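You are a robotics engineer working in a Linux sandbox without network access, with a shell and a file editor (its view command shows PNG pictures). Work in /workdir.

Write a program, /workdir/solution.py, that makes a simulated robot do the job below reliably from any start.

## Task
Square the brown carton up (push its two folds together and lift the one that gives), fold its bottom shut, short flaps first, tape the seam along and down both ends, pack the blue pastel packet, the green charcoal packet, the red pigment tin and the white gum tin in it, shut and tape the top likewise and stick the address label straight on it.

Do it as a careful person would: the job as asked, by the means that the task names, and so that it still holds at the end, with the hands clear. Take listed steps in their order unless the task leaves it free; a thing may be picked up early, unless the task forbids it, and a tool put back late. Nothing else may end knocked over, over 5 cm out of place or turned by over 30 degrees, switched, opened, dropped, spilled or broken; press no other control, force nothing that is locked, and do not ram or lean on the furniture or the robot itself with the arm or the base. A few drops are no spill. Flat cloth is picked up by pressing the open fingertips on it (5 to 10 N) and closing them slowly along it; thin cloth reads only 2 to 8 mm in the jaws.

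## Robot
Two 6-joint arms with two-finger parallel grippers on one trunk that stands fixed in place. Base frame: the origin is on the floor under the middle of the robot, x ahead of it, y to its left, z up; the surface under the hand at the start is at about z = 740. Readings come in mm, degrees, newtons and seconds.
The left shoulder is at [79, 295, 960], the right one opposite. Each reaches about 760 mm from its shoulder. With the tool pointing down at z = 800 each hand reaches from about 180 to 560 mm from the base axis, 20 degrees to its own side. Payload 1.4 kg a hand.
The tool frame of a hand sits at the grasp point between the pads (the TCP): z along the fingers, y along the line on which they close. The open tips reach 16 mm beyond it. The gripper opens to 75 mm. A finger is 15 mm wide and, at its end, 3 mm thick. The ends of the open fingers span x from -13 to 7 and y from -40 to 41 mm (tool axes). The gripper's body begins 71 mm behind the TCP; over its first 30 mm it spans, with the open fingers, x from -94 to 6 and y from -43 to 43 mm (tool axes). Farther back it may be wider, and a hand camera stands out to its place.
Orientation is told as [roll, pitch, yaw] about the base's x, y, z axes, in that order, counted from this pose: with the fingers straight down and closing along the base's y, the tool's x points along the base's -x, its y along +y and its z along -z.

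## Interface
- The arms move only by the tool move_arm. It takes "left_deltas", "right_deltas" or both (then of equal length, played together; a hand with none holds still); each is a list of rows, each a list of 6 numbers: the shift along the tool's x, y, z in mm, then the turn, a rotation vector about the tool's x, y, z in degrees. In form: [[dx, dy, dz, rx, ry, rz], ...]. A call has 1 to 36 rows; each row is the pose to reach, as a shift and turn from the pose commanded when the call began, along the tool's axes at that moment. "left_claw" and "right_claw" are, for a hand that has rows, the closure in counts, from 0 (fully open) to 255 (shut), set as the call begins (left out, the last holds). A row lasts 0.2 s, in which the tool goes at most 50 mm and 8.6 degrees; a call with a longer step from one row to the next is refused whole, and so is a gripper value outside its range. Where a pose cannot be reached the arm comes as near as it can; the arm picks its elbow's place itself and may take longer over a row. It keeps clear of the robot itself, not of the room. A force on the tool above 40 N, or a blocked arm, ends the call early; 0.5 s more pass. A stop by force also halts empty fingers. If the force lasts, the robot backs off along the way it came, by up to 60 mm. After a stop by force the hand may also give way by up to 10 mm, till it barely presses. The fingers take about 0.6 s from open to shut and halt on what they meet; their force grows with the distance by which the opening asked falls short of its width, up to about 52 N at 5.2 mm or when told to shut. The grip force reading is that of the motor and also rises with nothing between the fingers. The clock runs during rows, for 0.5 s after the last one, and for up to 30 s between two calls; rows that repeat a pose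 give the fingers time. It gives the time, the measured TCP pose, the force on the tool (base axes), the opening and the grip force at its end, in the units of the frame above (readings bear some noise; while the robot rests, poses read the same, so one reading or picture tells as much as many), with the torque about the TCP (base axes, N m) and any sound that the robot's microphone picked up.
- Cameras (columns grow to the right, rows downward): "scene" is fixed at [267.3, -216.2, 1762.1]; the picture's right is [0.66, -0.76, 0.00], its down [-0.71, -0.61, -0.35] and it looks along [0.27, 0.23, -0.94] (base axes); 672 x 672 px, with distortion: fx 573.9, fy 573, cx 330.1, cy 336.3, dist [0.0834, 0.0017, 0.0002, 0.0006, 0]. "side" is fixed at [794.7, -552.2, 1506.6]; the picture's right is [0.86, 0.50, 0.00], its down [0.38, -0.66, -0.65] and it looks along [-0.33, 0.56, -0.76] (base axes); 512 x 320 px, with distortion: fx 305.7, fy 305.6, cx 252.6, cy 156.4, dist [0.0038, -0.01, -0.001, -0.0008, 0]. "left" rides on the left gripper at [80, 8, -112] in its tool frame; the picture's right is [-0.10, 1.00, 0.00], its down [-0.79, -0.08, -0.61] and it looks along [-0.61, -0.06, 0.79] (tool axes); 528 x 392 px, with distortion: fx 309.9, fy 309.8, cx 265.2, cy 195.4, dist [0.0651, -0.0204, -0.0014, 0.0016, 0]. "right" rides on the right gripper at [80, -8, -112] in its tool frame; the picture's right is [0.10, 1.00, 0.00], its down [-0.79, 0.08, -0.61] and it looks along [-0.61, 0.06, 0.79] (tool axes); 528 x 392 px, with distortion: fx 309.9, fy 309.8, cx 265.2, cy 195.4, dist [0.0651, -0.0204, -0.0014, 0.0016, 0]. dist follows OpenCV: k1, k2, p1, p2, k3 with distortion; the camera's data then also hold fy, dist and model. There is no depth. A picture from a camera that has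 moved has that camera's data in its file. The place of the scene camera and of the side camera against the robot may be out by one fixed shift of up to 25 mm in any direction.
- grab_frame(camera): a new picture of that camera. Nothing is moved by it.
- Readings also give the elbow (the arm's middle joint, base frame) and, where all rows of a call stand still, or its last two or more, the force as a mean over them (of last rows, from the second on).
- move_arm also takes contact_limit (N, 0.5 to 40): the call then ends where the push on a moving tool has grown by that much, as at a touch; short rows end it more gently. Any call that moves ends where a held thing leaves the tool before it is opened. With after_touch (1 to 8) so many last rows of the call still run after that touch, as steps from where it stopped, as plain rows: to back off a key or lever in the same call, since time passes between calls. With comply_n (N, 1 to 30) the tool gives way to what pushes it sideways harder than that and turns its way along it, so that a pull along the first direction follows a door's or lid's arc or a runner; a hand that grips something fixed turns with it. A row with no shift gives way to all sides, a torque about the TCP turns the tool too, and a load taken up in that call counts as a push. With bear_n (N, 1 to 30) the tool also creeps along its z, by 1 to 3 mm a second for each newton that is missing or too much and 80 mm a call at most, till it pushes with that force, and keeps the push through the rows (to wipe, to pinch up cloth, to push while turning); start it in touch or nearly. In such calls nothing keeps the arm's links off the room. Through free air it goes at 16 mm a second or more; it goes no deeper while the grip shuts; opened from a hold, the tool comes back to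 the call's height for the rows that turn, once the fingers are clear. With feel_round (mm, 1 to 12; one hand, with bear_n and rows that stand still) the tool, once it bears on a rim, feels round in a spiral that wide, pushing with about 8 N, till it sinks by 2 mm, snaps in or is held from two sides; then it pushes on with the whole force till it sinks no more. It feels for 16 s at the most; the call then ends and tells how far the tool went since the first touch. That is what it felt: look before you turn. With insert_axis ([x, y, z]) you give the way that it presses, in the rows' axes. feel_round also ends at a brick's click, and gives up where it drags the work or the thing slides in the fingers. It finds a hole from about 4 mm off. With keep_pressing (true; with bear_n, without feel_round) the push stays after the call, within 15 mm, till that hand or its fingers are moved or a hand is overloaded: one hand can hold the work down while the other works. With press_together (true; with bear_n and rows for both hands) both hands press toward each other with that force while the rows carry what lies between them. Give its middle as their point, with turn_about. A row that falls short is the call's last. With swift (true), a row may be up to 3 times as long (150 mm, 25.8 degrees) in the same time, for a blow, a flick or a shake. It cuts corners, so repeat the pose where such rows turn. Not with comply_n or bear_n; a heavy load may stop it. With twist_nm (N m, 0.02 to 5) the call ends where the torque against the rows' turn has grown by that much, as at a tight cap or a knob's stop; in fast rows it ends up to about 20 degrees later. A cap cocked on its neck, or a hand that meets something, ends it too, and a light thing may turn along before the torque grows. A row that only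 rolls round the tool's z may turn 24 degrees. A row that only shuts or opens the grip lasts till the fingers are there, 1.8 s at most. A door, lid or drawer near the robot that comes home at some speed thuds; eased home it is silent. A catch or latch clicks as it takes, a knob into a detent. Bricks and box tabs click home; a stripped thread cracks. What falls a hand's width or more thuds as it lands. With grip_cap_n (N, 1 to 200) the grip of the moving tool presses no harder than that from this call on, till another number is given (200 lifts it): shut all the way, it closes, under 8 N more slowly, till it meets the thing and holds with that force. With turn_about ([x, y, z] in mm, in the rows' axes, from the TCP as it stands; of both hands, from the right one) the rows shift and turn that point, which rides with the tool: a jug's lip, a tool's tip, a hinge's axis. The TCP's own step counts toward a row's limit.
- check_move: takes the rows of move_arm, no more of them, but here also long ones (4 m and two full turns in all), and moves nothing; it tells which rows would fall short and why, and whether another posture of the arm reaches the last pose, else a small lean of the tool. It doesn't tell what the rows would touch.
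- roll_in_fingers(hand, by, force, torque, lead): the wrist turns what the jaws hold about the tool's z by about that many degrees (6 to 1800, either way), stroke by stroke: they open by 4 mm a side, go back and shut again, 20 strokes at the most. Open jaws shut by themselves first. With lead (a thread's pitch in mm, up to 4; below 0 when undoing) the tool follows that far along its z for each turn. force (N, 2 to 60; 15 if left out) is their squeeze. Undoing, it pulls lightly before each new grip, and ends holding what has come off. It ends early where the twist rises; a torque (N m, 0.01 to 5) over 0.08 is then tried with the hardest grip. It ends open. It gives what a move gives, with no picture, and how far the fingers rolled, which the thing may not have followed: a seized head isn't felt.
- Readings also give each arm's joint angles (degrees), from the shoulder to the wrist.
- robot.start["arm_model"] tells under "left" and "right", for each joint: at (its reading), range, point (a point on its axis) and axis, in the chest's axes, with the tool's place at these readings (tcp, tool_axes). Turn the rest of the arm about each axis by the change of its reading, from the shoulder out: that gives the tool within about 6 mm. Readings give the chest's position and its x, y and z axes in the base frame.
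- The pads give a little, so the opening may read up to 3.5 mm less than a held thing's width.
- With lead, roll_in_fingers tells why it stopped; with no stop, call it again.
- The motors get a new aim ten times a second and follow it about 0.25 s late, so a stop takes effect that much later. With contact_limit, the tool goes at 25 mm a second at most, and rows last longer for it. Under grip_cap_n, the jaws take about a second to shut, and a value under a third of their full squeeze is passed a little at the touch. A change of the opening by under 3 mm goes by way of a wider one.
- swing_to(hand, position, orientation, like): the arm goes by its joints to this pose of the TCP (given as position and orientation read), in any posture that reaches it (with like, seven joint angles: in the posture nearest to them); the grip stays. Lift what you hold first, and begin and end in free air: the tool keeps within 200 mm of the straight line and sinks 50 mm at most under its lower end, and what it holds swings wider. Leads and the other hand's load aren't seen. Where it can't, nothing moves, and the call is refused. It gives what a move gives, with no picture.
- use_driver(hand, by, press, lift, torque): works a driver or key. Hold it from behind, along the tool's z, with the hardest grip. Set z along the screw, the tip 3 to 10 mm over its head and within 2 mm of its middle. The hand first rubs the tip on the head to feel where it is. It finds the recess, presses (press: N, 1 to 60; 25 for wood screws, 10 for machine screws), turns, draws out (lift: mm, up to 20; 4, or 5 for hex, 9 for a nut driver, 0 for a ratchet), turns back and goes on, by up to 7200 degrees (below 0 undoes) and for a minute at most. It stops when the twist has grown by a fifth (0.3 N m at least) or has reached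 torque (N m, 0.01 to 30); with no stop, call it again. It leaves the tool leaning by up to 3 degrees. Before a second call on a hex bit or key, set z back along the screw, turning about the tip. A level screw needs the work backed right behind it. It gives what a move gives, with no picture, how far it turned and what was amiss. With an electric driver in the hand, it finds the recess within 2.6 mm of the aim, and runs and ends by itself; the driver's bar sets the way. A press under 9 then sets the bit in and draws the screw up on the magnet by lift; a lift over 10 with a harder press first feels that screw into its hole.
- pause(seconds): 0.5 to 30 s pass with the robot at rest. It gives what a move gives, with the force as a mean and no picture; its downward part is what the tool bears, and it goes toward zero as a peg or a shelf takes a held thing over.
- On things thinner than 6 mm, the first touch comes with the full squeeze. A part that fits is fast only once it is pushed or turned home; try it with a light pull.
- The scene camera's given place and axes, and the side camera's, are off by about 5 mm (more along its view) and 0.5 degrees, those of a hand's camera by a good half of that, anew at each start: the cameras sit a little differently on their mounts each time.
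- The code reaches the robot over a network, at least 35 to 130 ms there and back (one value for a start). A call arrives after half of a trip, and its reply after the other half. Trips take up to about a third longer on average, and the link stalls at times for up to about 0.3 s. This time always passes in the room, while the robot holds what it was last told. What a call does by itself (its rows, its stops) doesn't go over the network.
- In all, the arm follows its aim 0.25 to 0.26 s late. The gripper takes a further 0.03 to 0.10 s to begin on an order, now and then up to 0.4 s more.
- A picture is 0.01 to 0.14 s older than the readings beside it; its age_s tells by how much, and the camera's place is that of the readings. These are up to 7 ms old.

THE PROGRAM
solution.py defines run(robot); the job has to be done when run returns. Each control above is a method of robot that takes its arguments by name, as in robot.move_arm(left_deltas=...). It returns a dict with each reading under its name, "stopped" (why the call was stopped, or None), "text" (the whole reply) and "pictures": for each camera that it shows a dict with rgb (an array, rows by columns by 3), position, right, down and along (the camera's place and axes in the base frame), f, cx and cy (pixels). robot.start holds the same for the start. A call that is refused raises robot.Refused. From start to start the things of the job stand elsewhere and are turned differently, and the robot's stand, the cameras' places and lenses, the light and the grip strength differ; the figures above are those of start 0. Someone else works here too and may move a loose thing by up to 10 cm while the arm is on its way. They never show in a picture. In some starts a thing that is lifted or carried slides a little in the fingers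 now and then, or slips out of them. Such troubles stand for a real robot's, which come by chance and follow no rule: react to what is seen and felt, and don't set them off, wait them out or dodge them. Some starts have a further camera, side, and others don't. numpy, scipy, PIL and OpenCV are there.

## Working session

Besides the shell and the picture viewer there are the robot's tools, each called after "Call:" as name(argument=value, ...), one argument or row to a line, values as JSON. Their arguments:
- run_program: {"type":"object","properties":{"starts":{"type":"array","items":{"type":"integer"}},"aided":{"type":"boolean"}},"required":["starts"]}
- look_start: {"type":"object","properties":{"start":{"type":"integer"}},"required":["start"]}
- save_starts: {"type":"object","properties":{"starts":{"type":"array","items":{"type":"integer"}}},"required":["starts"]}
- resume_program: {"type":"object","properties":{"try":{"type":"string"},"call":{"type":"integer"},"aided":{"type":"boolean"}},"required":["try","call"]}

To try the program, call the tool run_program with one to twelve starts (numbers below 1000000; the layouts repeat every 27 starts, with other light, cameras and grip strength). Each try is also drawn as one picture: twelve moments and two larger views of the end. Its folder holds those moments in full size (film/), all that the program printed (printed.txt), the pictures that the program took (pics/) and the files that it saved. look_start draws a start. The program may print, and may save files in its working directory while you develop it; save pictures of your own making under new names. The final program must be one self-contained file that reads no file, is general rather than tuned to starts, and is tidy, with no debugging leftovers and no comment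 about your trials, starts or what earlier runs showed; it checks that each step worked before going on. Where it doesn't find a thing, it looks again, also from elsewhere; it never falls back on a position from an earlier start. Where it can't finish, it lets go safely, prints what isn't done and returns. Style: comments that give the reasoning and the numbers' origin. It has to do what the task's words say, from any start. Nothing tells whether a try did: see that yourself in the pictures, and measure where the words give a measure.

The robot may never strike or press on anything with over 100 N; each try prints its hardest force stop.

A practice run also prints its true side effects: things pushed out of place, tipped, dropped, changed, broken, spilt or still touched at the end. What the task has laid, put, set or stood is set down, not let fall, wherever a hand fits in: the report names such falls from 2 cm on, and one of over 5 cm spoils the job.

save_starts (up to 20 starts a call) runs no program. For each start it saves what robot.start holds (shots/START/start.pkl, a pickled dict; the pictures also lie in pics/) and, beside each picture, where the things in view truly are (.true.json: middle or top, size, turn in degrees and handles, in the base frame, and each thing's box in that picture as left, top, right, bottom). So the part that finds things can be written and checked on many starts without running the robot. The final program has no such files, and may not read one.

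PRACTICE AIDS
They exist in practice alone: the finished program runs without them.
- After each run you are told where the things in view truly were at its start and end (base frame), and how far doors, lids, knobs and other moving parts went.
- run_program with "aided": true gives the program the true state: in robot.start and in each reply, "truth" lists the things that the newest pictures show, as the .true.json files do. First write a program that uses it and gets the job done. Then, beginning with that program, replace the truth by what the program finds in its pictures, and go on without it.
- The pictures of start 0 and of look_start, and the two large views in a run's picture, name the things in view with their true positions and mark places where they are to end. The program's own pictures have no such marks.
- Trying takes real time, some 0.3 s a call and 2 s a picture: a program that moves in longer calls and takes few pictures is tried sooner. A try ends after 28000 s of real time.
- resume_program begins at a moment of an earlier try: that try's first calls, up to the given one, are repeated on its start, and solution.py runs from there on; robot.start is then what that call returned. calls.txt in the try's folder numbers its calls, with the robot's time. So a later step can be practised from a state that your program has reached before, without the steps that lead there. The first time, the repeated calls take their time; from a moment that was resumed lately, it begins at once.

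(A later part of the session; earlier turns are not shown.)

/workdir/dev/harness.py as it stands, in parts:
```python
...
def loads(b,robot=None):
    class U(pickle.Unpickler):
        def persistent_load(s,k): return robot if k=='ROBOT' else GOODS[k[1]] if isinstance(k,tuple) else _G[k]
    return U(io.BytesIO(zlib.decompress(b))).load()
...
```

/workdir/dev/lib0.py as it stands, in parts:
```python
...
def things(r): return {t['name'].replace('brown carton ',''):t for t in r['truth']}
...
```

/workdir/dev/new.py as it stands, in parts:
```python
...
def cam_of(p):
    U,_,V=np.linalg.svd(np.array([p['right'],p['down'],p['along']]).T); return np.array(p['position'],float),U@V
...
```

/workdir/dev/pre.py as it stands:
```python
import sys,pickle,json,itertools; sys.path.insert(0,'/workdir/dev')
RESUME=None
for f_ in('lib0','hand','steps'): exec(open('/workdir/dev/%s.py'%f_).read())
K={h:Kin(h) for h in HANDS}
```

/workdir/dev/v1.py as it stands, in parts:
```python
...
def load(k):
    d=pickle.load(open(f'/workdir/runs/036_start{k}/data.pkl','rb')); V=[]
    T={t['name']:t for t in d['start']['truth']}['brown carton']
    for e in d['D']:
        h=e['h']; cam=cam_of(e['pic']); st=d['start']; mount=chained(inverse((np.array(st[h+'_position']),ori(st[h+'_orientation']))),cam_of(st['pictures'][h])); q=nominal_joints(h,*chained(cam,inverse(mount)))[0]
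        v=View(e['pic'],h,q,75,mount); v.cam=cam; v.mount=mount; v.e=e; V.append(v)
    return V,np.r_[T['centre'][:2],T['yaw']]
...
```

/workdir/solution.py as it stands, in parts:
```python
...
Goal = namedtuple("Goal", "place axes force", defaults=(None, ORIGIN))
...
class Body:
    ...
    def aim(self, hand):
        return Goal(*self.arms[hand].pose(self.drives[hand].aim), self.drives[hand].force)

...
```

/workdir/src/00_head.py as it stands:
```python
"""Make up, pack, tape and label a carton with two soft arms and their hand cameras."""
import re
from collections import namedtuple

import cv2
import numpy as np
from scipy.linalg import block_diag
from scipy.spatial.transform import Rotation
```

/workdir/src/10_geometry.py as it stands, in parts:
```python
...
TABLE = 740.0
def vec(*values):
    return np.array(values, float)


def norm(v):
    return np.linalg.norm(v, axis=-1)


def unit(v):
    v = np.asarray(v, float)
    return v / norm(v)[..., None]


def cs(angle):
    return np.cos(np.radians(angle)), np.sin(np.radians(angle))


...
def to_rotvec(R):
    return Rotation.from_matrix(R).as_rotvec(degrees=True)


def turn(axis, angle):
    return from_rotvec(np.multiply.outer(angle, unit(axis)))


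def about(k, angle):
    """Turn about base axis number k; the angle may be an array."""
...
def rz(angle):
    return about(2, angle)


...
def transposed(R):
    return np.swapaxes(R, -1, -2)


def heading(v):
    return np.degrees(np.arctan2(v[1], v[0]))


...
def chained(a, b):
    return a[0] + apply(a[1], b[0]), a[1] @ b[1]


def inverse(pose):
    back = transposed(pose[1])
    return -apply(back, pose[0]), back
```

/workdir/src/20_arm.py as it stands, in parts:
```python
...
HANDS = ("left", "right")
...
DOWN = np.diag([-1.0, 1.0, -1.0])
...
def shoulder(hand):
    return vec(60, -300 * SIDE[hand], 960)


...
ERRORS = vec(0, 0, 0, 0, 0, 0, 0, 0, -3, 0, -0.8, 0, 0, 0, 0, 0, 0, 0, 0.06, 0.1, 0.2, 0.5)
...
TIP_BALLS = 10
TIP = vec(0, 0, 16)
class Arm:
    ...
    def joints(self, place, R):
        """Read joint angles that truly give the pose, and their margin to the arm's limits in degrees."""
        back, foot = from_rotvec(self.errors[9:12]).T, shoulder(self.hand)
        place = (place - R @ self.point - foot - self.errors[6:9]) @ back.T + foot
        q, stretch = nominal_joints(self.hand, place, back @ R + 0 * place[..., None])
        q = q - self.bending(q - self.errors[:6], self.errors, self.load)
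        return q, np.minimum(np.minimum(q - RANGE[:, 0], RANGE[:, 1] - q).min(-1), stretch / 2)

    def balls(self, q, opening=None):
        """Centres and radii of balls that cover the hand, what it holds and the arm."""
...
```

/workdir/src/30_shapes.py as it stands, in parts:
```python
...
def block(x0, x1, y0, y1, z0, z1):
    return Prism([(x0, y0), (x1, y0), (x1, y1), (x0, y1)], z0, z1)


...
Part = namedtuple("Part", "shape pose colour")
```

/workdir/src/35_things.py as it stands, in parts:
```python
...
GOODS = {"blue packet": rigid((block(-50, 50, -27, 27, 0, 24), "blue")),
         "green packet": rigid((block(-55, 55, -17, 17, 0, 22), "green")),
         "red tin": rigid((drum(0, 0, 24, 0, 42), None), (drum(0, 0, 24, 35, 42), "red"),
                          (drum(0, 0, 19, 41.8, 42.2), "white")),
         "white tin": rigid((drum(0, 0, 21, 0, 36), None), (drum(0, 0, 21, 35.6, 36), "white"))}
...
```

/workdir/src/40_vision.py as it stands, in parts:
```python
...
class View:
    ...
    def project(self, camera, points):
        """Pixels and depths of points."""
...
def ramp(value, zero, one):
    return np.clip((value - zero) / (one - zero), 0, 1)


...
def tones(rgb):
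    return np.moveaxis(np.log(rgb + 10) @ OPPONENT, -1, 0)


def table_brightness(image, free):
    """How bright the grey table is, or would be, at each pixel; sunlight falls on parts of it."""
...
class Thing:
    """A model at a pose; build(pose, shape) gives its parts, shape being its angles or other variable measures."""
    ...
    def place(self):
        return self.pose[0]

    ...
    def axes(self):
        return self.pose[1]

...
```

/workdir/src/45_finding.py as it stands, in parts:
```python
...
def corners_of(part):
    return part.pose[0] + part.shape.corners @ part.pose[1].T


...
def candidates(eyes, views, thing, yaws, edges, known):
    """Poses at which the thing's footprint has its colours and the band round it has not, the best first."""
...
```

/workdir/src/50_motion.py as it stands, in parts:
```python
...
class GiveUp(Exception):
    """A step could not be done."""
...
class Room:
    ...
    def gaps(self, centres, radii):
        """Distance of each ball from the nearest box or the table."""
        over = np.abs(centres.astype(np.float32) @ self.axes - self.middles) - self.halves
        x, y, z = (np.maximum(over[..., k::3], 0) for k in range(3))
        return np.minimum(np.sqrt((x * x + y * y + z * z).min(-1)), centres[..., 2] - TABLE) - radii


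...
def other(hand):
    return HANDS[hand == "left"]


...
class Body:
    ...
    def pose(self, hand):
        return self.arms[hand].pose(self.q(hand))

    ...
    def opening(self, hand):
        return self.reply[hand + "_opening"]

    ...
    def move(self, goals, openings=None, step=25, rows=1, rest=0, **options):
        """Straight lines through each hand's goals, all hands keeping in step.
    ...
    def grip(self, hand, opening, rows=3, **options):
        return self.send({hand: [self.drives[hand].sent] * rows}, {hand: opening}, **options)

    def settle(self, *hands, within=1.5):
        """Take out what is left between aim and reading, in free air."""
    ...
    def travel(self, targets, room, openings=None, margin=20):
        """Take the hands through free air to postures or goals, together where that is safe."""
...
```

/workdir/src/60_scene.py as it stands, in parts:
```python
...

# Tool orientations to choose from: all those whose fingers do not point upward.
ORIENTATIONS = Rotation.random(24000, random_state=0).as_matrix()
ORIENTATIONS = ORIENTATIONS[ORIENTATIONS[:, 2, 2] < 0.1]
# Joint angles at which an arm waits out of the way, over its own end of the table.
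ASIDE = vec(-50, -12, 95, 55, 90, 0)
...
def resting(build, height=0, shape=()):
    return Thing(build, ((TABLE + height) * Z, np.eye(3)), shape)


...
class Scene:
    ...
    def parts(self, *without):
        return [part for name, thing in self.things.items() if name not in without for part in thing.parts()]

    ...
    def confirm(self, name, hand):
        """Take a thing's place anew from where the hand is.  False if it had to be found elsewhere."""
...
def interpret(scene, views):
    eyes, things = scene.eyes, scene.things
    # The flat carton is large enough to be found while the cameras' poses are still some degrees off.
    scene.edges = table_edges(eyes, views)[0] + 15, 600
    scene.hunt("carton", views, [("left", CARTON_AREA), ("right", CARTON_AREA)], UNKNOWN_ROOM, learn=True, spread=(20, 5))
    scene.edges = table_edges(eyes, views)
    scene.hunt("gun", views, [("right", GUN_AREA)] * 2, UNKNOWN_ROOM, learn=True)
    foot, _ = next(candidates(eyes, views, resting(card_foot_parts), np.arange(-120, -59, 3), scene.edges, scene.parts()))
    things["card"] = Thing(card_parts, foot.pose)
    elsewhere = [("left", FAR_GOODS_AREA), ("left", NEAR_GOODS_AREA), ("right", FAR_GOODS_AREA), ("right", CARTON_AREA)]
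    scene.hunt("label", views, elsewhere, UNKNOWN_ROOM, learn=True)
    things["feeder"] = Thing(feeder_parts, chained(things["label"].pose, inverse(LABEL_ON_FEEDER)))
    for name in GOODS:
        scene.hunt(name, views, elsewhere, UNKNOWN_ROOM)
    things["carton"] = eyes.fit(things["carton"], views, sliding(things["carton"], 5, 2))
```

```bash
cd /workdir && cat dev/tr.py; cat dev/e17.py; grep -n "def gungo" -A14 dev/*.py | head -40; grep -n "^def tool\|^def rot\|^def rx" -A2 dev/lib0.py; cat dev/w8.py; cat dev/x1.py; python - <<'E'
import json
print(open('/workdir/shots/0/pics/000_scene.true.json').read()[:2600])
E
```

```text
def frame(b):
    b.pic('side'); b.r['truth']=b.truth
    c,R=carton_truth(b.r); u=R[:,0].copy(); u[2]=0
    return c,unit(u)
def gun_truth(b):
    g=things(b.r)['red tape gun']; cc=np.array(g['centre']); d=unit(np.array(g['handles'][0])-cc)
    Rr=b.pose('right')[1]@RG.T
    n=Rr[:,2].copy(); n[2]=0; n=unit(n)*np.sin(np.radians(g['tilt']))+Z*np.cos(np.radians(g['tilt']))
    R=Rot.align_vectors([d,n],[unit([-93.4,-17,0]),Z],weights=[10,1])[0].as_matrix()
    return cc+R@[141.5,-50.5,0],R,rvec(Rr.T@R)
CAM={'left':(np.array([80,8,-112.]),np.array([[-.10,1,0],[-.79,-.08,-.61],[-.61,-.06,.79]]).T),'right':(np.array([80,-8,-112.]),np.array([[.10,1,0],[-.79,.08,-.61],[-.61,.06,.79]]).T)}
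def view(b,h,eye,at,up=10):
    """put the camera at eye, looking at the point at; the roll is free"""
    t,C=CAM[h]; U,_,V=np.linalg.svd(C); C=U@V@rx(up); best=None
    for a in range(0,360,10):
        R=tool(np.array(at)-eye,rz(a)@X+.01*Z)@C.T; p=eye-R@t; q,m=b.kin[h].solve(p,R); s=min(m,15)-.02*np.abs(q-b.des[h]).sum()
        if best is None or s>best[0]: best=(s,m,p,R)
    if best[1]<0: print('view margin',best[1])
    b.goj(h,best[2]+best[3]@b.pt[h],best[3]); return b.pic(h)
def gungo(b,du,dz,phi,F,tag,n=4,pic=None,df=0,cu=None):
    h='right'
    if cu is None: c,R=carton_truth(b.r); u=unit(R[:,0]*[1,1,0])
    else: c,u=cu
    f=np.cross(Z,u); B=np.array([u,f,Z])
    e=gun_truth(b)[0]-b.pose(h)[0] if 'red tape gun' in things(b.r) else 0
    b.play({h:b.path(h,[(c+du*u+dz*Z+df*f-e,gun(u,phi),np.array(F)@B)],n=n)}); heard=b.r.get('heard')
    if pic: b.pic(pic)
    p,R,w=gun_truth(b); c,_=carton_truth(b.r)
    print(tag,'t',b.r['time_s'],'roller',B@(p-c),'true-read',B@(p-b.pose(h)[0]),'F',B@b.Fext(h),cstate(b.r)[:50],heard)
def main(b):
    c,u=frame(b)
    for dz in(35,30,25,20,15,10,5,0): gungo(b,-130,dz+6,68,[0,0,0],'push',n=3,pic='left' if dz in(20,0) else None)
    gungo(b,-150,0,68,[0,0,0],'away',pic='left')
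dev/tr.py:20:def gungo(b,du,dz,phi,F,tag,n=4,pic=None,df=0,cu=None):
dev/tr.py-21-    h='right'
dev/tr.py-22-    if cu is None: c,R=carton_truth(b.r); u=unit(R[:,0]*[1,1,0])
dev/tr.py-23-    else: c,u=cu
dev/tr.py-24-    f=np.cross(Z,u); B=np.array([u,f,Z])
dev/tr.py-25-    e=gun_truth(b)[0]-b.pose(h)[0] if 'red tape gun' in things(b.r) else 0
dev/tr.py-26-    b.play({h:b.path(h,[(c+du*u+dz*Z+df*f-e,gun(u,phi),np.array(F)@B)],n=n)}); heard=b.r.get('heard')
dev/tr.py-27-    if pic: b.pic(pic)
dev/tr.py-28-    p,R,w=gun_truth(b); c,_=carton_truth(b.r)
dev/tr.py-29-    print(tag,'t',b.r['time_s'],'roller',B@(p-c),'true-read',B@(p-b.pose(h)[0]),'F',B@b.Fext(h),cstate(b.r)[:50],heard)
8:def rot(axis,deg):
9-    a=unit(axis); t=np.radians(deg)
10-    K=np.array([[0,-a[2],a[1]],[a[2],0,-a[0]],[-a[1],a[0],0]])
--
14:def rx(d): return rot([1,0,0],d)
15-def ori(o): return Rot.from_euler('xyz',o,degrees=True).as_matrix()@R_DOWN
16-def rpy(R): return Rot.from_matrix(R@R_DOWN).as_euler('xyz',degrees=True)
--
173:def tool(z,x):
174-    z=unit(z); y=unit(np.cross(z,x)); return np.array([np.cross(y,z),y,z]).T
175-def cs(a): return np.cos(np.radians(a)),np.sin(np.radians(a))
exec(open('/workdir/dev/new.py').read())
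ims=[]
def plan_picture(s,V,z=742):
    S=[]
    for v in V:
        px,d=v.project(s.eyes.camera(v),PLAN+z*Z); im=v.sample(v.image,px)[...,:3]; im[~v.shows(px,d)]=np.nan; S.append(im)
    im=np.nan_to_num(np.nanmedian(S,0))[::-1,::-1,::-1].clip(0,255).astype('u1'); im=cv2.resize(im,None,fx=1.5,fy=1.5)
    def px(p): return np.stack([(PLAN[0,-1,1]-p[...,1])/CELL*1.5,(PLAN[-1,0,0]-p[...,0])/CELL*1.5],-1).astype(np.int32)
    for p in s.parts(): cv2.polylines(im,[cv2.convexHull(px(corners_of(p)))],True,(0,255,0))
    cv2.polylines(im,[px(vec((900,s.edges[1]),s.edges,(s.edges[0],-700)))],False,(0,0,255)); return im
for k in sys.argv[2:]:
    V,T=saved(f'037_start{k}'); s=ck(f'037_start{k}','views',Fake()); t=time.time(); interpret(s,V); print(k,s.edges,round(time.time()-t,1),{n:round(float(t.share),2) for n,t in s.things.items()})
    ims.append(plan_picture(s,V)); s.body.robot=None; open(f'dev/sc{k}.bin','wb').write(dumps(s))
sheet(ims,len(ims),sys.argv[1])
def main(scene):
    VIEWS.extend(survey_views(scene)); checkpoint(scene,'views')
    for h in HANDS: log(h,scene.body.drives[h].learnt.T)
{"time_s": 0.0, "things": [{"name": "brown carton", "centre": [450.0, -11.0, 742.0], "size": [240.0, 101.0, 4.0], "yaw": -94.0, "tilt": 0, "foot_top_z": [740.0, 743.0]}, {"name": "blue pastel packet", "centre": [522.0, 183.0, 752.0], "size": [100.0, 54.0, 24.0], "yaw": 84.0, "tilt": 0, "foot_top_z": [740.0, 764.0], "box": [237, 263, 294, 319]}, {"name": "brown carton inside", "top": [405.0, -9.0, 828.0], "size": [228.0, 158.0], "yaw": -94.0}, {"name": "green charcoal packet", "centre": [449.0, 226.0, 751.0], "size": [110.0, 34.0, 22.0], "yaw": -95.0, "tilt": 0, "foot_top_z": [740.0, 762.0], "box": [196, 278, 247, 331]}, {"name": "red pigment tin", "centre": [548.0, 316.0, 761.0], "size":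 [48.0, 48.0, 42.0], "yaw": -129.0, "tilt": 0, "foot_top_z": [740.0, 782.0], "box": [210, 224, 238, 256]}, {"name": "white gum tin", "centre": [680.0, 86.0, 758.0], "size": [42.0, 42.0, 36.0], "yaw": 86.0, "tilt": 0, "foot_top_z": [740.0, 776.0], "box": [346, 251, 367, 278]}, {"name": "address label", "centre": [644.0, 208.0, 815.0], "size": [76.0, 114.0, 0.0], "yaw": -85.0, "tilt": 0, "foot_top_z": [814.0, 816.0], "box": [261, 194, 330, 258]}, {"name": "brown carton front bottom flap", "centre": [356.0, -5.0, 742.0], "handles": [[324.0, 36.0, 742.0]], "moves": "turns", "axis": [0.06, 1.0, 0.0], "pivot": [399.0, -8.0, 742.0], "now": 0.0, "shut_open": [90.0, 0.0], "box": [292, 420, 316, 477]}, {"name": "brown carton back bottom flap", "centre": [345.0, -175.0, 752.0], "handles": [[308.0, -212.0, 752.0]], "moves": "turns", "axis": [-0.06, -1.0, 0.0], "pivot": [388.0, -178.0, 752.0], "now": 0.0, "shut_open": [90.0, 0.0], "box": [294, 422, 416, 561]}, {"name": "brown carton left bottom flap", "centre": [362.0, 29.0, 749.0], "handles": [[326.0, 4.0, 750.0]], "moves": "turns", "axis": [-0.06, -1.0, 0.03], "pivot": [405.0, 27.0, 749.0], "now": 0.0, "shut_open": [90.0, 0.0]}, {"name": "brown carton back wall", "centre": [439.0, -181.0, 752.0], "moves": "turns", "axis": [-1.0, 0.06, 0.0], "pivot": [431.0, -301.0, 750.0], "now": 178.0, "shut_open": [90.0, 0.0], "box": [315, 381, 458, 523]}, {"name": "brown carton left wall", "centre": [452.0, 24.0, 749.0], "moves": "turns", "axis": [-1.0, 0.06, 0.0], "pivot": [446.0, -61.0, 750.0], "now": 2.0, "shut_open": [90.0, 0.0], "box": [284, 323, 353, 419]}, {"name": "brown carton front top flap", "centre": [543.0, -17.0, 742.0], "handles": [[578.0, -20.0, 742.0]], "moves": "turns", "axis": [-0.06, -1.0, 0.0], "pivot": [500.0, -15.0, 742.0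], "now": 0.0, "shut_open": [90.0, 0.0], "box": [322, 294, 387, 382]}, {"name": "brown carton left top f
```

View /workdir/start0/pics/000_scene.png

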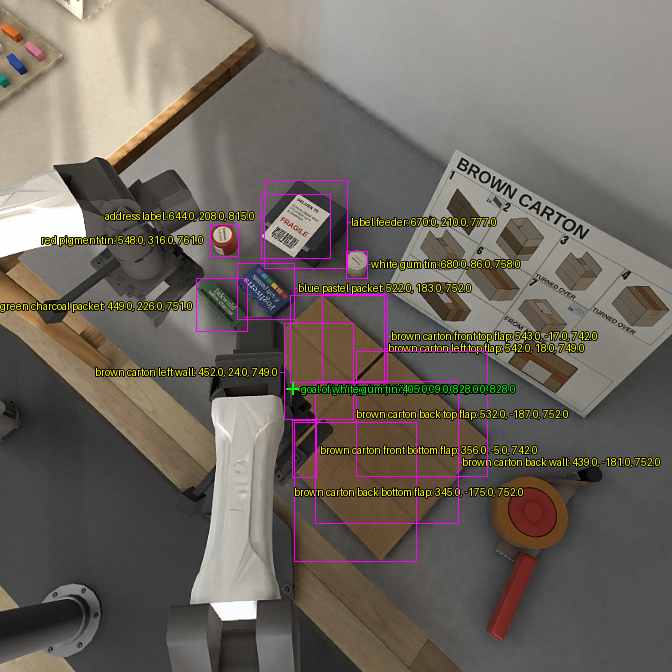

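```bash
cd /workdir && ls shots | tr '\n' ' '; grep -ln "edge" dev/s?.py dev/v*.py dev/w*.py; cat dev/s8.py | head -40; python - <<'E'
exec(open('/workdir/dev/new.py').read())
for k in (1,5,8,12,18,23):
    s=loads(open(f'dev/sc{k}.bin','rb').read()); c=s.things['card']; print(k,s.edges,c.place,heading(c.axes[:,0]).round(),s.things['feeder'].place,s.things['gun'].place)
print([t['name'] for t in json.load(open('/workdir/shots/0/pics/000_scene.true.json'))['things']])
print([t for t in json.load(open('/workdir/shots/0/pics/000_scene.true.json'))['things'] if t['name'] in('red tape gun','label feeder')])
E
```

```text
0 1 10 11 12 13 14 15 16 17 18 19 2 20 21 22 23 24 25 26 27 28 29 3 30 31 32 33 34 35 36 37 38 39 4 5 6 7 8 9 dev/w3.py
dev/w6.py
dev/w8.py
exec(open('dev/pre.py').read())
for cx,cy,yaw in((446,-68,54),(400,-70,55),(400,-70,45),(365,-70,45),(390,-110,30),(400,-70,15)):
  c=np.array([cx,cy,876.]); f=rz(yaw)@X; u=np.cross(f,Z)
  for name,ax,half,d,w in(('ends',u,123.5,f,70),('long',-f,88.5,u,100)):
    s=''
    for h in HANDS:
        n=SG[h]*ax; a=off_plane(RS,n); R=RS[a>6]
        m=np.min([margins(h,c+half*n+df*d+dz*Z-R@TIP,R)[1] for df,dz in((-w,-40),(-w,50),(-30,50),(-30,20))],0)
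        ang=np.degrees(np.arccos(-R[:,:,2]@n)); i=np.argmax(np.minimum(m,10)-.1*ang)
        s+=' %s n=%d m=%.0f tilt %.0f z %s'%(h,(m>5).sum(),m[i],ang[i],(np.array([u,f,Z])@R[i,:,2]*100).round())
    print((cx,cy,yaw),name,s)
1 (np.float64(300.0), np.float64(502.0)) [ 758. -264.  740.] -90.0 [691.12 100.08 740.  ] [ 664.08 -570.68  769.  ]
5 (np.float64(368.0), np.float64(550.0)) [526. 380. 740.] -117.0 [798.66 168.47 740.  ] [ 737.  -515.1  769. ]
8 (np.float64(304.0), np.float64(442.0)) [ 770. -364.  740.] -90.0 [677.05  49.85 740.  ] [ 665.54 -623.5   769.  ]
12 (np.float64(252.0), np.float64(450.0)) [ 706. -244.  740.] -87.0 [672.2   68.62 740.  ] [ 615.12 -614.38  769.  ]
18 (np.float64(304.0), np.float64(402.0)) [ 766. -380.  740.] -84.0 [739.89 -49.52 740.  ] [ 677.2  -660.29  769.  ]
23 (np.float64(264.0), np.float64(398.0)) [ 690. -396.  740.] -96.0 [691.9   18.05 740.  ] [ 628.89 -667.32  769.  ]
['brown carton', 'blue pastel packet', 'brown carton inside', 'green charcoal packet', 'red pigment tin', 'white gum tin', 'address label', 'brown carton front bottom flap', 'brown carton back bottom flap', 'brown carton left bottom flap', 'brown carton back wall', 'brown carton left wall', 'brown carton front top flap', 'brown carton left top flap', 'brown carton back top flap', 'label feeder']
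[{'name': 'label feeder', 'centre': [670.0, 210.0, 777.0], 'size': [120.0, 118.0, 75.0], 'yaw': -85.0, 'tilt': 0, 'foot_top_z': [740.0, 815.0], 'box': [264, 180, 347, 268]}]
```

```bash
cd /workdir && python - <<'E'
import re
s=open('src/60_scene.py').read()
s=s.replace("""    foot, _ = next(candidates(eyes, views, resting(card_foot_parts), np.arange(-120, -59, 3), scene.edges, scene.parts()))
""","""    # Sunlight on the table can look as white as the card, so only the back right is searched for it.
    back_right = scene.edges[0] + 330, 80
    foot, _ = next(candidates(eyes, views, resting(card_foot_parts), np.arange(-111, -68, 3), back_right, scene.parts()))
""")
open('src/60_scene.py','w').write(s)
E
cat > dev/y1.py <<'E'
exec(open('/workdir/dev/new.py').read())
# truth scenes for offline planning
out={}
for k in range(27):
    st=pickle.load(open(f'shots/{k}/start.pkl','rb')); T={}
    for f in glob.glob(f'shots/{k}/pics/*.true.json'):
        T.update({t['name']:t for t in json.load(open(f))['things']})
    p=st['pictures']['scene']; cam=cam_of(p); im=cv2.GaussianBlur(p['rgb'].astype('f4'),(0,0),1)
    px=cv2.projectPoints(((PLAN+740*Z-cam[0])@cam[1]).reshape(-1,3),np.zeros(3),np.zeros(3),np.array([[p['f'],0,p['cx']],[0,p['f'],p['cy']],[0,0,1]]),np.array(p['dist']))[0].reshape(*PLAN.shape[:2],2).astype('f4')
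    pl=cv2.remap(im,px[...,0],px[...,1],1); l,w,g=tones(pl); xs,ys=PLAN[:,0,0],PLAN[0,:,1]
    w0=np.median(w[(xs>400)&(xs<600)][:,(ys<-600)|((ys>200)&(ys<380))]); grey=ramp(np.abs(w-w0),.2,.1)
    step=np.r_[-np.linspace(0.2,1,8),np.linspace(1,0.2,8)]
    e=xs[np.correlate(grey[xs<450][:,np.abs(ys+100)<550].mean(1),step).argmax()+8]
    ly=ys[ys>350][np.correlate(grey[(xs>e+20)&(xs<640)][:,ys>350].mean(0),step).argmin()+8]
    names={'blue packet':'blue pastel packet','green packet':'green charcoal packet','red tin':'red pigment tin','white tin':'white gum tin','feeder':'label feeder','gun':'red tape gun','carton':'brown carton'}
    out[k]=dict(edges=(e,ly),**{n:(T[m]['centre'][:2],T[m]['yaw']) for n,m in names.items() if m in T})
    print(k,e,ly,*[(n[:2],*np.array(v[0]).astype(int).tolist(),int(v[1])) for n,v in out[k].items() if n!='edges'])
pickle.dump(out,open('dev/layouts.pkl','wb'))
E
python dev/y1.py | tr -d "',"; python dev/w8.py v/a.png 5 18 23 | cut -c1-200
```

```text
0 282.0 464.0 (bl 522 183 84) (gr 449 226 -95) (re 548 316 -129) (wh 680 86 86) (fe 670 210 -85) (ca 450 -11 -94)
1 306.0 548.0 (bl 464 185 -95) (gr 363 136 -60) (re 548 47 -84) (wh 572 182 19)
2 326.0 568.0 (bl 513 327 -171) (gr 446 189 68) (re 552 238 -94) (wh 530 159 63) (ca 508 -55 -80)
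3 262.0 544.0 (bl 471 99 3) (gr 336 248 -19) (re 568 267 103) (wh 444 240 175) (ca 459 -98 -93)
4 142.0 384.0 (bl 486 71 -93) (gr 288 132 124) (re 557 -44 37) (wh 394 92 -105) (ca 355 -145 -89)
5 386.0 560.0 (bl 484 115 65) (gr 400 133 95) (re 655 101 -96) (wh 640 170 -20) (ca 515 -101 -89)
6 282.0 540.0 (bl 427 185 106) (gr 335 150 -94) (re 531 276 -90) (wh 603 266 -108) (fe 646 155 -90) (ca 455 -65 -90)
7 234.0 552.0 (bl 365 145 -87) (gr 285 150 -94) (re 587 13 -66) (wh 331 257 -75) (fe 596 155 -90) (gu 424 -486 10) (ca 405 -65 -90)
8 294.0 448.0 (bl 469 41 -90) (gr 380 20 56) (re 734 -86 -86) (wh 549 23 138) (ca 446 -180 -78)
9 206.0 436.0 (bl 366 185 -74) (gr 365 54 -69) (re 585 180 -159) (wh 510 24 119) (ca 407 -191 -63)
10 266.0 384.0 (bl 386 170 48) (gr 497 222 118) (re 610 267 -156) (wh 293 43 -49) (ca 474 -148 -106)
11 326.0 568.0 (bl 494 321 -180) (gr 387 198 -89) (re 471 215 -36) (wh 574 146 -13) (ca 470 -51 -75)
12 266.0 528.0 (bl 438 13 -91) (gr 331 89 -118) (re 497 161 -65) (wh 524 -9 -179) (ca 408 -218 -54)
13 186.0 384.0 (bl 396 153 -160) (gr 377 330 -97) (re 561 -10 127) (wh 498 286 101) (ca 323 -86 -71)
14 262.0 544.0 (bl 410 220 149) (gr 308 154 74) (re 573 207 168) (wh 539 49 -38) (ca 493 -124 -90)
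15 330.0 384.0 (bl 523 331 20) (gr 421 214 -87) (re 560 113 32) (wh 489 229 30) (ca 503 -73 -83)
16 270.0 432.0 (bl 415 195 -87) (gr 352 282 -3) (re 295 161 75) (wh 539 209 145) (fe 646 205 -90) (ca 455 -15 -90)
17 258.0 440.0 (bl 432 157 62) (gr 313 100 71) (re 536 170 -88) (wh 633 -43 91) (ca 455 -165 -90)
18 318.0 456.0 (bl 561 -28 -117) (gr 421 -18 -85) (re 580 130 151) (wh 501 95 158) (ca 506 -244 -97)
19 318.0 472.0 (bl 465 45 -87) (gr 385 50 -94) (re 431 172 148) (wh 341 -52 88) (ca 505 -165 -90)
20 298.0 532.0 (bl 449 238 94) (gr 341 206 -136) (re 605 291 -144) (wh 546 99 -123) (ca 484 -85 -100)
21 214.0 504.0 (bl 386 53 157) (gr 268 91 -112) (re 432 147 -24) (wh 487 32 69) (ca 345 -164 -57)
22 266.0 516.0 (bl 396 67 -85) (gr 322 219 46) (re 651 -51 -31) (wh 473 105 -148) (ca 454 -134 -66)
23 282.0 452.0 (bl 342 -8 -62) (gr 532 47 -82) (re 380 151 69) (wh 431 3 91) (ca 380 -234 -79)
24 342.0 568.0 (bl 485 226 111) (gr 371 140 -116) (re 594 139 -25) (wh 688 16 163) (ca 422 -66 -76)
25 154.0 400.0 (bl 400 126 -97) (gr 312 226 -106) (re 516 79 12) (wh 564 304 -19) (ca 407 -102 -97)
26 294.0 436.0 (bl 415 -5 -87) (gr 314 44 -86) (re 604 138 -66) (wh 502 18 99) (ca 404 -208 -67)
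5 (np.float64(368.0), np.float64(550.0)) 9.4 {'carton': 0.81, 'gun': 0.8, 'card': 0.0, 'label': 0.92, 'feeder': 0.0, 'blue packet': 0.72, 'green packet': 0.77, 'red tin': 0.62, 'white tin': 0.92}
18 (np.float64(304.0), np.float64(402.0)) 8.5 {'carton': 0.79, 'gun': 0.79, 'card': 0.0, 'label': 0.93, 'feeder': 0.0, 'blue packet': 0.82, 'green packet': 0.72, 'red tin': 0.63, 'white tin': 0.92}
23 (np.float64(264.0), np.float64(398.0)) 8.5 {'carton': 0.79, 'gun': 0.79, 'card': 0.0, 'label': 0.95, 'feeder': 0.0, 'blue packet': 0.71, 'green packet': 0.83, 'red tin': 0.64, 'white tin': 0.94}/workdir/dev/w8.py:7: RuntimeWarning: All-NaN slice encountered
  im=np.nan_to_num(np.nanmedian(S,0))[::-1,::-1,::-1].clip(0,255).astype('u1'); im=cv2.resize(im,None,fx=1.5,fy=1.5)
```

View /workdir/v/a.png

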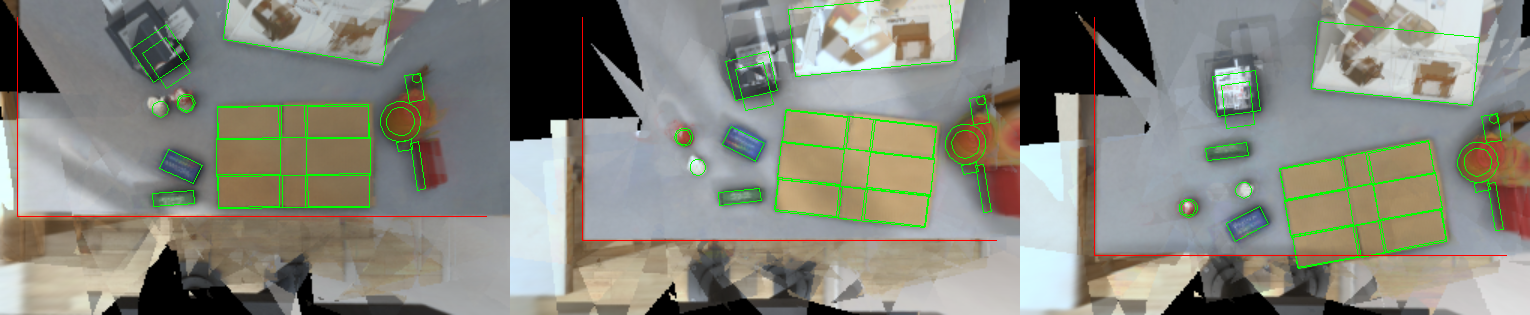

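```bash
cd /workdir && cat > dev/y2.py <<'E'
exec(open('/workdir/dev/new.py').read())
L=pickle.load(open('dev/layouts.pkl','rb'))
class SV(View):
    def __init__(s,p):
        s.rgb=p['rgb']; s.focal=vec(p['f'],p['f']); s.centre=vec(p['cx'],p['cy']); s.dist=np.array(p['dist']); s.size=vec(*s.rgb.shape[1::-1]); s.free=np.ones(s.rgb.shape[:2],bool); s.cam=cam_of(p)
        px,_=s.project(s.cam,np.array([[x,y,740.] for x in range(450,700,20) for y in (-640,-600,-560,300,340,380)])); px=px.clip(0,671).astype(int)
        own=np.median(s.rgb[px[:,1],px[:,0]],0); s.image=cv2.GaussianBlur((s.rgb*own.mean()/own).astype('f4'),(0,0),.8); s.image=np.dstack([s.image,table_brightness(s.image,s.free)])
class E:
    camera=staticmethod(lambda v:v.cam)
ims=[]
for k in range(27):
    st=pickle.load(open(f'shots/{k}/start.pkl','rb')); V=[SV(st['pictures']['scene'])]; l=L[k]; e=l['edges'][0]-14
    def best(th,yaws,ed): 
        t,_=next(candidates(E,V,th,yaws,ed,[])); return t.place[:2].tolist(),heading(t.axes[:,0])
    l['card']=best(resting(card_foot_parts),np.arange(-111,-68,3),(e+330,80))
    if 'gun' not in l or 1: l['gun']=best(resting(gun_parts,29),[10],(e,-300))
    if 'feeder' not in l: l['feeder']=best(resting(feeder_parts),np.arange(-130,-50,6),(e+300,380))
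    print(k,e,*[(n[:2],*np.array(l[n][0]).astype(int).tolist(),int(l[n][1])) for n in('card','gun','feeder')],end=' | ' if k%2==0 else '\n')
pickle.dump(L,open('dev/layouts.pkl','wb'))
E
python dev/y2.py | tr -d "',"
```

```text
0 268.0 (ca 718 -192 -87) (gu 650 -460 10) (fe 670 210 -85) | 1 292.0 (ca 778 -240 -90) (gu 710 -548 10) (fe 706 140 -88)
2 312.0 (ca 722 -760 -99) (gu 554 -716 10) (fe 706 144 -112) | 3 248.0 (ca 714 -200 -90) (gu 654 -508 10) (fe 646 152 -88)
4 128.0 (ca 514 -284 -87) (gu 606 -676 10) (fe 506 -544 -52) | 5 372.0 (ca 878 -104 -102) (gu 818 -504 10) (fe 858 216 -58)
6 268.0 (ca 750 -240 -90) (gu 710 -644 10) (fe 646 155 -90) | 7 220.0 (ca 714 -120 -90) (gu 626 -612 10) (fe 596 155 -90)
8 280.0 (ca 770 -336 -90) (gu 706 -588 10) (fe 666 68 -118) | 9 192.0 (ca 530 -104 -84) (gu 610 -584 10) (fe 678 -32 -100)
10 252.0 (ca 722 -348 -81) (gu 678 -688 10) (fe 726 52 -100) | 11 312.0 (ca 722 -128 -93) (gu 726 -496 10) (fe 698 -356 -88)
12 252.0 (ca 730 -208 -87) (gu 670 -580 10) (fe 858 352 -52) | 13 172.0 (ca 622 -296 -78) (gu 550 -632 10) (fe 614 156 -52)
14 248.0 (ca 734 -232 -90) (gu 678 -540 10) (fe 662 144 -88) | 15 316.0 (ca 842 -184 -87) (gu 750 -484 10) (fe 738 192 -94)
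16 256.0 (ca 630 -740 -78) (gu 494 -568 10) (fe 646 205 -90) | 17 244.0 (ca 718 -284 -90) (gu 670 -588 10) (fe 638 44 -106)
18 304.0 (ca 694 -560 -69) (gu 714 -632 10) (fe 778 312 -130) | 19 304.0 (ca 702 -332 -81) (gu 734 -588 10) (fe 662 -20 -124)
20 284.0 (ca 706 -124 -72) (gu 766 -736 10) (fe 762 272 -52) | 21 200.0 (ca 542 -164 -69) (gu 394 -564 10) (fe 946 16 -52)
22 252.0 (ca 558 -304 -69) (gu 374 -332 10) (fe 702 -68 -52) | 23 268.0 (ca 714 -364 -96) (gu 686 -644 10) (fe 714 16 -124)
24 328.0 (ca 606 -184 -69) (gu 686 -488 10) (fe 110 -760 -130) | 25 140.0 (ca 738 -156 -72) (gu 658 -620 10) (fe 634 96 -88)
26 280.0 (ca 710 -332 -90) (gu 702 -648 10) (fe 710 -8 -106) | 
```

```bash
cd /workdir && cat > src/55_choosing.py <<'E'


# ---------------------------------------------------------------- choosing postures

# Tool orientations to choose from: all those whose fingers do not point upward.
ORIENTATIONS = Rotation.random(24000, random_state=0).as_matrix()
ORIENTATIONS = ORIENTATIONS[ORIENTATIONS[:, 2, 2] < 0.1]


def grid(*values):
    return [a.ravel() for a in np.meshgrid(*values, indexing="ij")]


def ease(arm, places, axes, room, opening=0, touching=False):
    """How well the arm takes poses: 0 at best, down to -2 near its limits or the room, and -inf beyond them."""
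    q, margin = arm.joints(places, axes)
    able = margin > 1
    centres, radii = arm.balls(q[able], opening)
    # The hand is placed by its tip, so more clearance is wanted the farther a part is from that.
    wanted = np.minimum(1 + 0.06 * norm(centres - arm.pose(q[able])[0][:, None]), 12)
    spare = (room.gaps(centres, radii) / wanted)[:, touching * TIP_BALLS:].min(-1) - 1
    score = np.full(margin.shape, -np.inf)
    score[able] = np.where(spare > 0, np.minimum(margin[able] / 10, 1) + np.minimum(spare, 1) - 2, -np.inf)
    return score


def best_of(scores, what):
    if not np.isfinite(scores).any():
        raise GiveUp(f"no posture was found to {what}")
    return np.unravel_index(np.argmax(scores), np.shape(scores))


def steer(arm, places, rooms, liking=0, choices=ORIENTATIONS):
    """Orientations, as steady as may be, in which the shut fingertips alone touch each of the places in turn."""
    layers = []
    for place, room, like in zip(places, rooms, np.broadcast_to(liking, (len(places), len(choices)))):
        score = ease(arm, place, choices, room, touching=True) + like
        best_of(score, f"bring the {arm.hand} fingertips to {place.round()}")
        kept = np.argsort(-score)[:min(900, np.isfinite(score).sum())]
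        # A turn of 10 degrees between two places, of the tool or of the wrist's joints, weighs as much as 0.3 of ease.
        marks = np.c_[2 * choices[kept].reshape(-1, 9), arm.joints(place, choices[kept])[0][:, 3:] / 45]
        total, source = score[kept], None
        if layers:
            before = layers[-1]
            steps = before[2][:, None] - cdist(before[1], marks, "sqeuclidean")
            total, source = total + steps.max(0), steps.argmax(0)
        layers.append((kept, marks, total, source))
    k, way = np.argmax(layers[-1][2]), []
    for kept, _, _, source in layers[::-1]:
        way.insert(0, choices[kept[k]])
        k = None if source is None else source[k]
    return way


def pointing(direction, per=60):
    """A liking for orientations whose fingers point that way, which falls by 1 at so many degrees off."""
    return -(np.degrees(np.arccos((ORIENTATIONS[:, :, 2] @ unit(direction)).clip(-1, 1))) / per) ** 2


def fence(place, away):
    """A wall through the place that keeps a hand from going the given (level) way, where the other hand works."""
    return Part(block(0, 600, -600, 600, -500, 600), (place, rz(heading(away))), None)
E
python - <<'E'
s=open('/workdir/src/60_scene.py').read()
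s=s.replace("""# Tool orientations to choose from: all those whose fingers do not point upward.
ORIENTATIONS = Rotation.random(24000, random_state=0).as_matrix()
ORIENTATIONS = ORIENTATIONS[ORIENTATIONS[:, 2, 2] < 0.1]
""","")
open('/workdir/src/60_scene.py','w').write(s)
s=open('/workdir/src/00_head.py').read()
s=s.replace("from scipy.spatial.transform","from scipy.spatial.distance import cdist\nfrom scipy.spatial.transform")
open('/workdir/src/00_head.py','w').write(s)
E
cat > src/65_places.py <<'E'


# ---------------------------------------------------------------- where to work

def free_plan(outlines, edges=(0, 1000)):
    """A function that tells how far points are from the convex hulls of the outlines and from the table's edges."""
    free = ((PLAN[..., 0] > edges[0]) & (PLAN[..., 1] < edges[1])).astype(np.uint8)
    for points in outlines:
        cv2.fillConvexPoly(free, cv2.convexHull(((points - PLAN[0, 0])[:, 1::-1] / CELL).round().astype(np.int32)), 0)
    distances = CELL * cv2.distanceTransform(free, cv2.DIST_L2, 5)

    def gap(points):
        cells = ((points - PLAN[0, 0])[..., :2] / CELL).round().astype(int).clip(0, np.array(free.shape) - 1)
        return distances[cells[..., 0], cells[..., 1]]
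    return gap


def on_table(x, y, yaw):
    return np.stack(np.broadcast_arrays(x, y, TABLE), -1), rz(yaw)


def carried(pose, points):
    return pose[0][..., None, :] + points @ transposed(pose[1])


# The outline of the flat carton, and of that with room for a fingertip beside each fold.
FLAT_OUTLINE = vec(*[(x, y, 0) for x in np.linspace(-120, 290, 18) for y in (-137, 137)],
                   *[(x, y, 0) for x in (-120, 290) for y in np.linspace(-137, 137, 12)])
SQUARING_OUTLINE = np.vstack([FLAT_OUTLINE, [(x, y, 0) for x in (-175, 325) for y in (-40, 0, 40)]])
FOOTPRINT = block(-124, 124, -89, 89, 0, 1).corners
# At this heading the right hand can lead the gun along the whole seam while the left one holds the carton.
WORK_HEADING = -38


def squaring_merit(scene, x, y, yaw):
    """How well the flat carton lies for both hands, and so that the right one can get at its bottom flaps after."""
    gap = free_plan([corners_of(part) for part in scene.parts("carton", *GOODS)])
    clear = gap(carried(on_table(x, y, yaw), SQUARING_OUTLINE)).min(-1)
    return (np.minimum(clear - 22, 0) / 10 + np.minimum(x - max(430, scene.edges[0] + 75), 0) / 25
            - ((x - 440) / 70) ** 2 - ((y + 70) / 75) ** 2 - ((yaw + 88) / 14) ** 2)


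def choose_places(scene):
    """Where the carton is squared, where it is folded and taped, and where the left hand can reach down into it."""
    x, y, yaw = grid(np.arange(380, 500, 6.0), np.arange(-160, 30, 8.0), np.arange(-100, -69, 3.0))
    k = np.argmax(squaring_merit(scene, x, y, yaw))
    scene.squaring_spot = on_table(x[k], y[k], yaw[k])
    scene.work_spot = on_table(max(400, scene.edges[0] + 120), -70, WORK_HEADING)
    places = PLAN[(norm((PLAN - shoulder("left"))[..., :2]) < 425) & (PLAN[..., 0] > scene.edges[0] + 80)]
    scene.packing_spot = on_table(*places[np.argmin(norm(places - scene.work_spot[0]))][:2], WORK_HEADING)


def carton_zones(scene):
    """The parts of the table that the carton is going to pass over."""
    squaring = np.vstack([carried(pose, SQUARING_OUTLINE) for pose in (scene.squaring_spot, scene.things["carton"].pose)])
    working = np.vstack([carried(pose, FOOTPRINT) for pose in (scene.work_spot, scene.packing_spot)])
    return [squaring, working] if scene.things["carton"].build is lying_carton_parts else [working]
E
cat > src/70_goods.py <<'E'


# ---------------------------------------------------------------- handling the goods

# Firm enough for things of about 1 N, and a good deal less than the jaws' full squeeze on a cardboard packet.
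GOODS_GRIP = 22


def extent(name):
    """Length, width and height of one of the goods."""
    return 2 * resting(GOODS[name]).parts()[0].shape.half


def discs(name):
    """Middles (own axes) and radius of discs that cover one of the goods."""
    length, width, height = extent(name)
    if length == width:
        return vec((0, 0, height / 2)), width / 2
    return np.outer(np.linspace(-0.5, 0.5, 5), (length - 0.6 * width) * X) + height / 2 * Z, 0.6 * width


def grasps(name):
    """Poses of the fingertips on one of the goods (own axes), and the hand's lean in each."""
    length, width, height = extent(name)
    yaw, lean = grid(np.arange(0, 360, 15 if length == width else 180), np.arange(-48, 49, 4))
    axes = rz(yaw) @ about(1, lean) @ DOWN
    # The last 20 mm of the pads are to lie on the sides, over the middle, with the tips 5 mm clear of the table.
    level = np.maximum(height - 26, 5 + 7 * np.abs(cs(lean)[1]))
    return (10 * axes[:, :, 2] * vec(1, 1, 0) + np.outer(level, Z), axes), np.abs(lean)


def jaws_for(name):
    return min(75, extent(name)[1] + 24)


def grasp_merits(scene, hand, name):
    poses, lean = grasps(name)
    places, axes = chained(scene.things[name].pose, poses)
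    scores = [ease(scene.body.arms[hand], places + up * Z, axes, scene.room(name), jaws_for(name)) for up in (0, 55)]
    return np.min(scores, 0) - (lean / 45) ** 2


def holds(scene, hand, name):
    return -7 < scene.body.opening(hand) - extent(name)[1] < 3


def take(scene, hand, name, suits=0):
    """Pick one of the goods up with the best grasp that suits what follows.  Gives the grasp."""
    body, arm = scene.body, scene.body.arms[hand]
    poses = grasps(name)[0]
    k = best_of(grasp_merits(scene, hand, name) + suits, f"take the {name}")
    grasp = poses[0][k], poses[1][k]
    place, axes = chained(scene.things[name].pose, grasp)
    body.travel({other(hand): ASIDE, hand: Goal(place + 55 * Z, axes)}, scene.room(), {hand: jaws_for(name)})
    if not scene.confirm(name, hand):
        raise GiveUp(f"the {name} was no longer in its place")
    place, axes = chained(scene.things[name].pose, grasp)
    body.move({hand: Goal(place + 35 * Z, axes)}, rows=2)
    body.settle(hand)
    body.move({hand: Goal(place)}, step=9)
    body.grip(hand, 0, rows=5, grip_cap_n=GOODS_GRIP)
    middles, radius = discs(name)
    arm.held = np.c_[carried(inverse(grasp), middles) + TIP, np.full(len(middles), radius)]
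    body.move({hand: Goal(place + 18 * Z)}, step=9)
    if not holds(scene, hand, name):
        raise GiveUp(f"the {name} was not gripped")
    return grasp


def set_down(scene, hand, name, pose, grasp):
    """Lower what the hand holds to the pose, let it go and draw the fingers up clear of it."""
    body = scene.body
    place, axes = chained(pose, grasp)
    body.move({hand: Goal(place + 12 * Z, axes)}, step=15)
    body.settle(hand)
    body.move({hand: Goal(place - Z, axes, -Z)}, step=5)
    if not holds(scene, hand, name):
        raise GiveUp(f"the {name} slipped out of the fingers")
    body.grip(hand, extent(name)[1] + 12)
    body.arms[hand].held = NOTHING
    scene.things[name] = Thing(GOODS[name], pose)
    body.move({hand: Goal(place + 45 * Z)}, step=12)


def parking_merit(scene, name, x, y, yaw):
    """Above 0 where one of the goods is out of the carton's way and the left hand can take it from straight above."""
    middles, radius = discs(name)
    points = carried(on_table(x, y, yaw), middles)
    from_things = free_plan([corners_of(part) for part in scene.parts(name, "carton")])(points).min(-1) - radius
    from_zones = free_plan(carton_zones(scene), scene.edges)(points).min(-1) - radius
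    reach = np.hypot(x - shoulder("left")[0], y - shoulder("left")[1])
    return np.min([(from_things - 10) / 20, (from_zones - 15) / 20, (475 - reach) / 30, (reach - 230) / 30], 0)


def shift_good(scene, hand, name):
    """Move one of the goods to a parking place, or with the right hand at least toward the left one."""
    body, arm, old = scene.body, scene.body.arms[hand], scene.things[name]
    grasp = take(scene, hand, name)
    x, y, yaw = grid(np.arange(220, 640, 10.0), np.arange(-100, 500, 10.0), np.arange(0, 360, 15.0))
    if hand == "left":
        # Filling the table from its left edge leaves the most room for the others.
        merit = parking_merit(scene, name, x, y, yaw)
        merit = np.where(merit > 0, 2 * np.minimum(merit, 1) + y / 400, -np.inf)
    else:
        middles, radius = discs(name)
        gap = free_plan([corners_of(part) for part in scene.parts(name)], scene.edges)
        clear = gap(carried(on_table(x, y, yaw), middles)).min(-1) - radius
        reach = np.hypot(x - shoulder("left")[0], y - shoulder("left")[1])
        merit = np.where(clear > 8, np.minimum(clear / 25, 1) - np.maximum(reach, 500) / 40, -np.inf)
    places, axes = chained(on_table(x, y, yaw), grasp)
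    merit[arm.joints(places + 20 * Z, axes)[1] < 2] = -np.inf
    best = np.argsort(-merit - norm(to_rotvec(axes @ body.aim(hand).axes.T)) / -300)[:1500]
    held, arm.held = arm.held, NOTHING
    scores = merit[best] + np.min([ease(arm, places[best] + up * Z, axes[best], scene.room(name), jaws_for(name))
                                   for up in (0, 45)], 0) - norm(to_rotvec(axes[best] @ body.aim(hand).axes.T)) / 300
    arm.held = held
    if not np.isfinite(scores).any():
        set_down(scene, hand, name, old.pose, grasp)
        raise GiveUp(f"there was no room to put the {name} aside")
    k = best[np.argmax(scores)]
    body.carry_low(hand, Goal(places[k], axes[k]), scene.room(name))
    set_down(scene, hand, name, on_table(x[k], y[k], yaw[k]), grasp)


def parked(scene, name):
    thing = scene.things[name]
    return parking_merit(scene, name, *thing.place[:2], heading(thing.axes[:, 0])) > -0.2


def park(scene, name):
    while not parked(scene, name):
        shift_good(scene, "left" if np.isfinite(grasp_merits(scene, "left", name)).any() else "right", name)
E
cat > dev/y3.py <<'E'
exec(open('/workdir/dev/new.py').read())
L=pickle.load(open('dev/layouts.pkl','rb'))
s=loads(open('dev/sc5.bin','rb').read()); 
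for h in HANDS: s.body.arms[h].errors=ERRORS.copy()
for k,l in L.items():
    s.things={n:Thing(GOODS[n],on_table(*map(float,l[n][0]),l[n][1])) for n in GOODS}
    out=[]
    for n in GOODS:
        m={h:grasp_merits(s,h,n) for h in HANDS}
        if m['left'].max()<-1.2: out.append((n,l[n],{h:(round(m[h].max(),1),int(grasps(n)[1][m[h].argmax()])) for h in HANDS}))
    if out: print(k,*out)
E
python dev/y3.py | sed 's/np.float64//g'
```

```text
0 ('white tin', ([680.0, 86.0], 86.0), {'left': ((-2.0), 48), 'right': ((-inf), 48)})
5 ('red tin', ([655.0, 101.0], -96.0), {'left': ((-1.5), 40), 'right': ((-inf), 48)})
8 ('red tin', ([734.0, -86.0], -86.0), {'left': ((-inf), 48), 'right': ((-inf), 48)})
17 ('white tin', ([633.0, -43.0], 91.0), {'left': ((-inf), 48), 'right': ((-1.4), 44)})
18 ('blue packet', ([561.0, -28.0], -117.0), {'left': ((-inf), 48), 'right': ((-0.8), 36)})
22 ('red tin', ([651.0, -51.0], -31.0), {'left': ((-inf), 48), 'right': ((-1.6), 48)})
24 ('white tin', ([688.0, 16.0], 163.0), {'left': ((-inf), 48), 'right': ((-inf), 48)})
```

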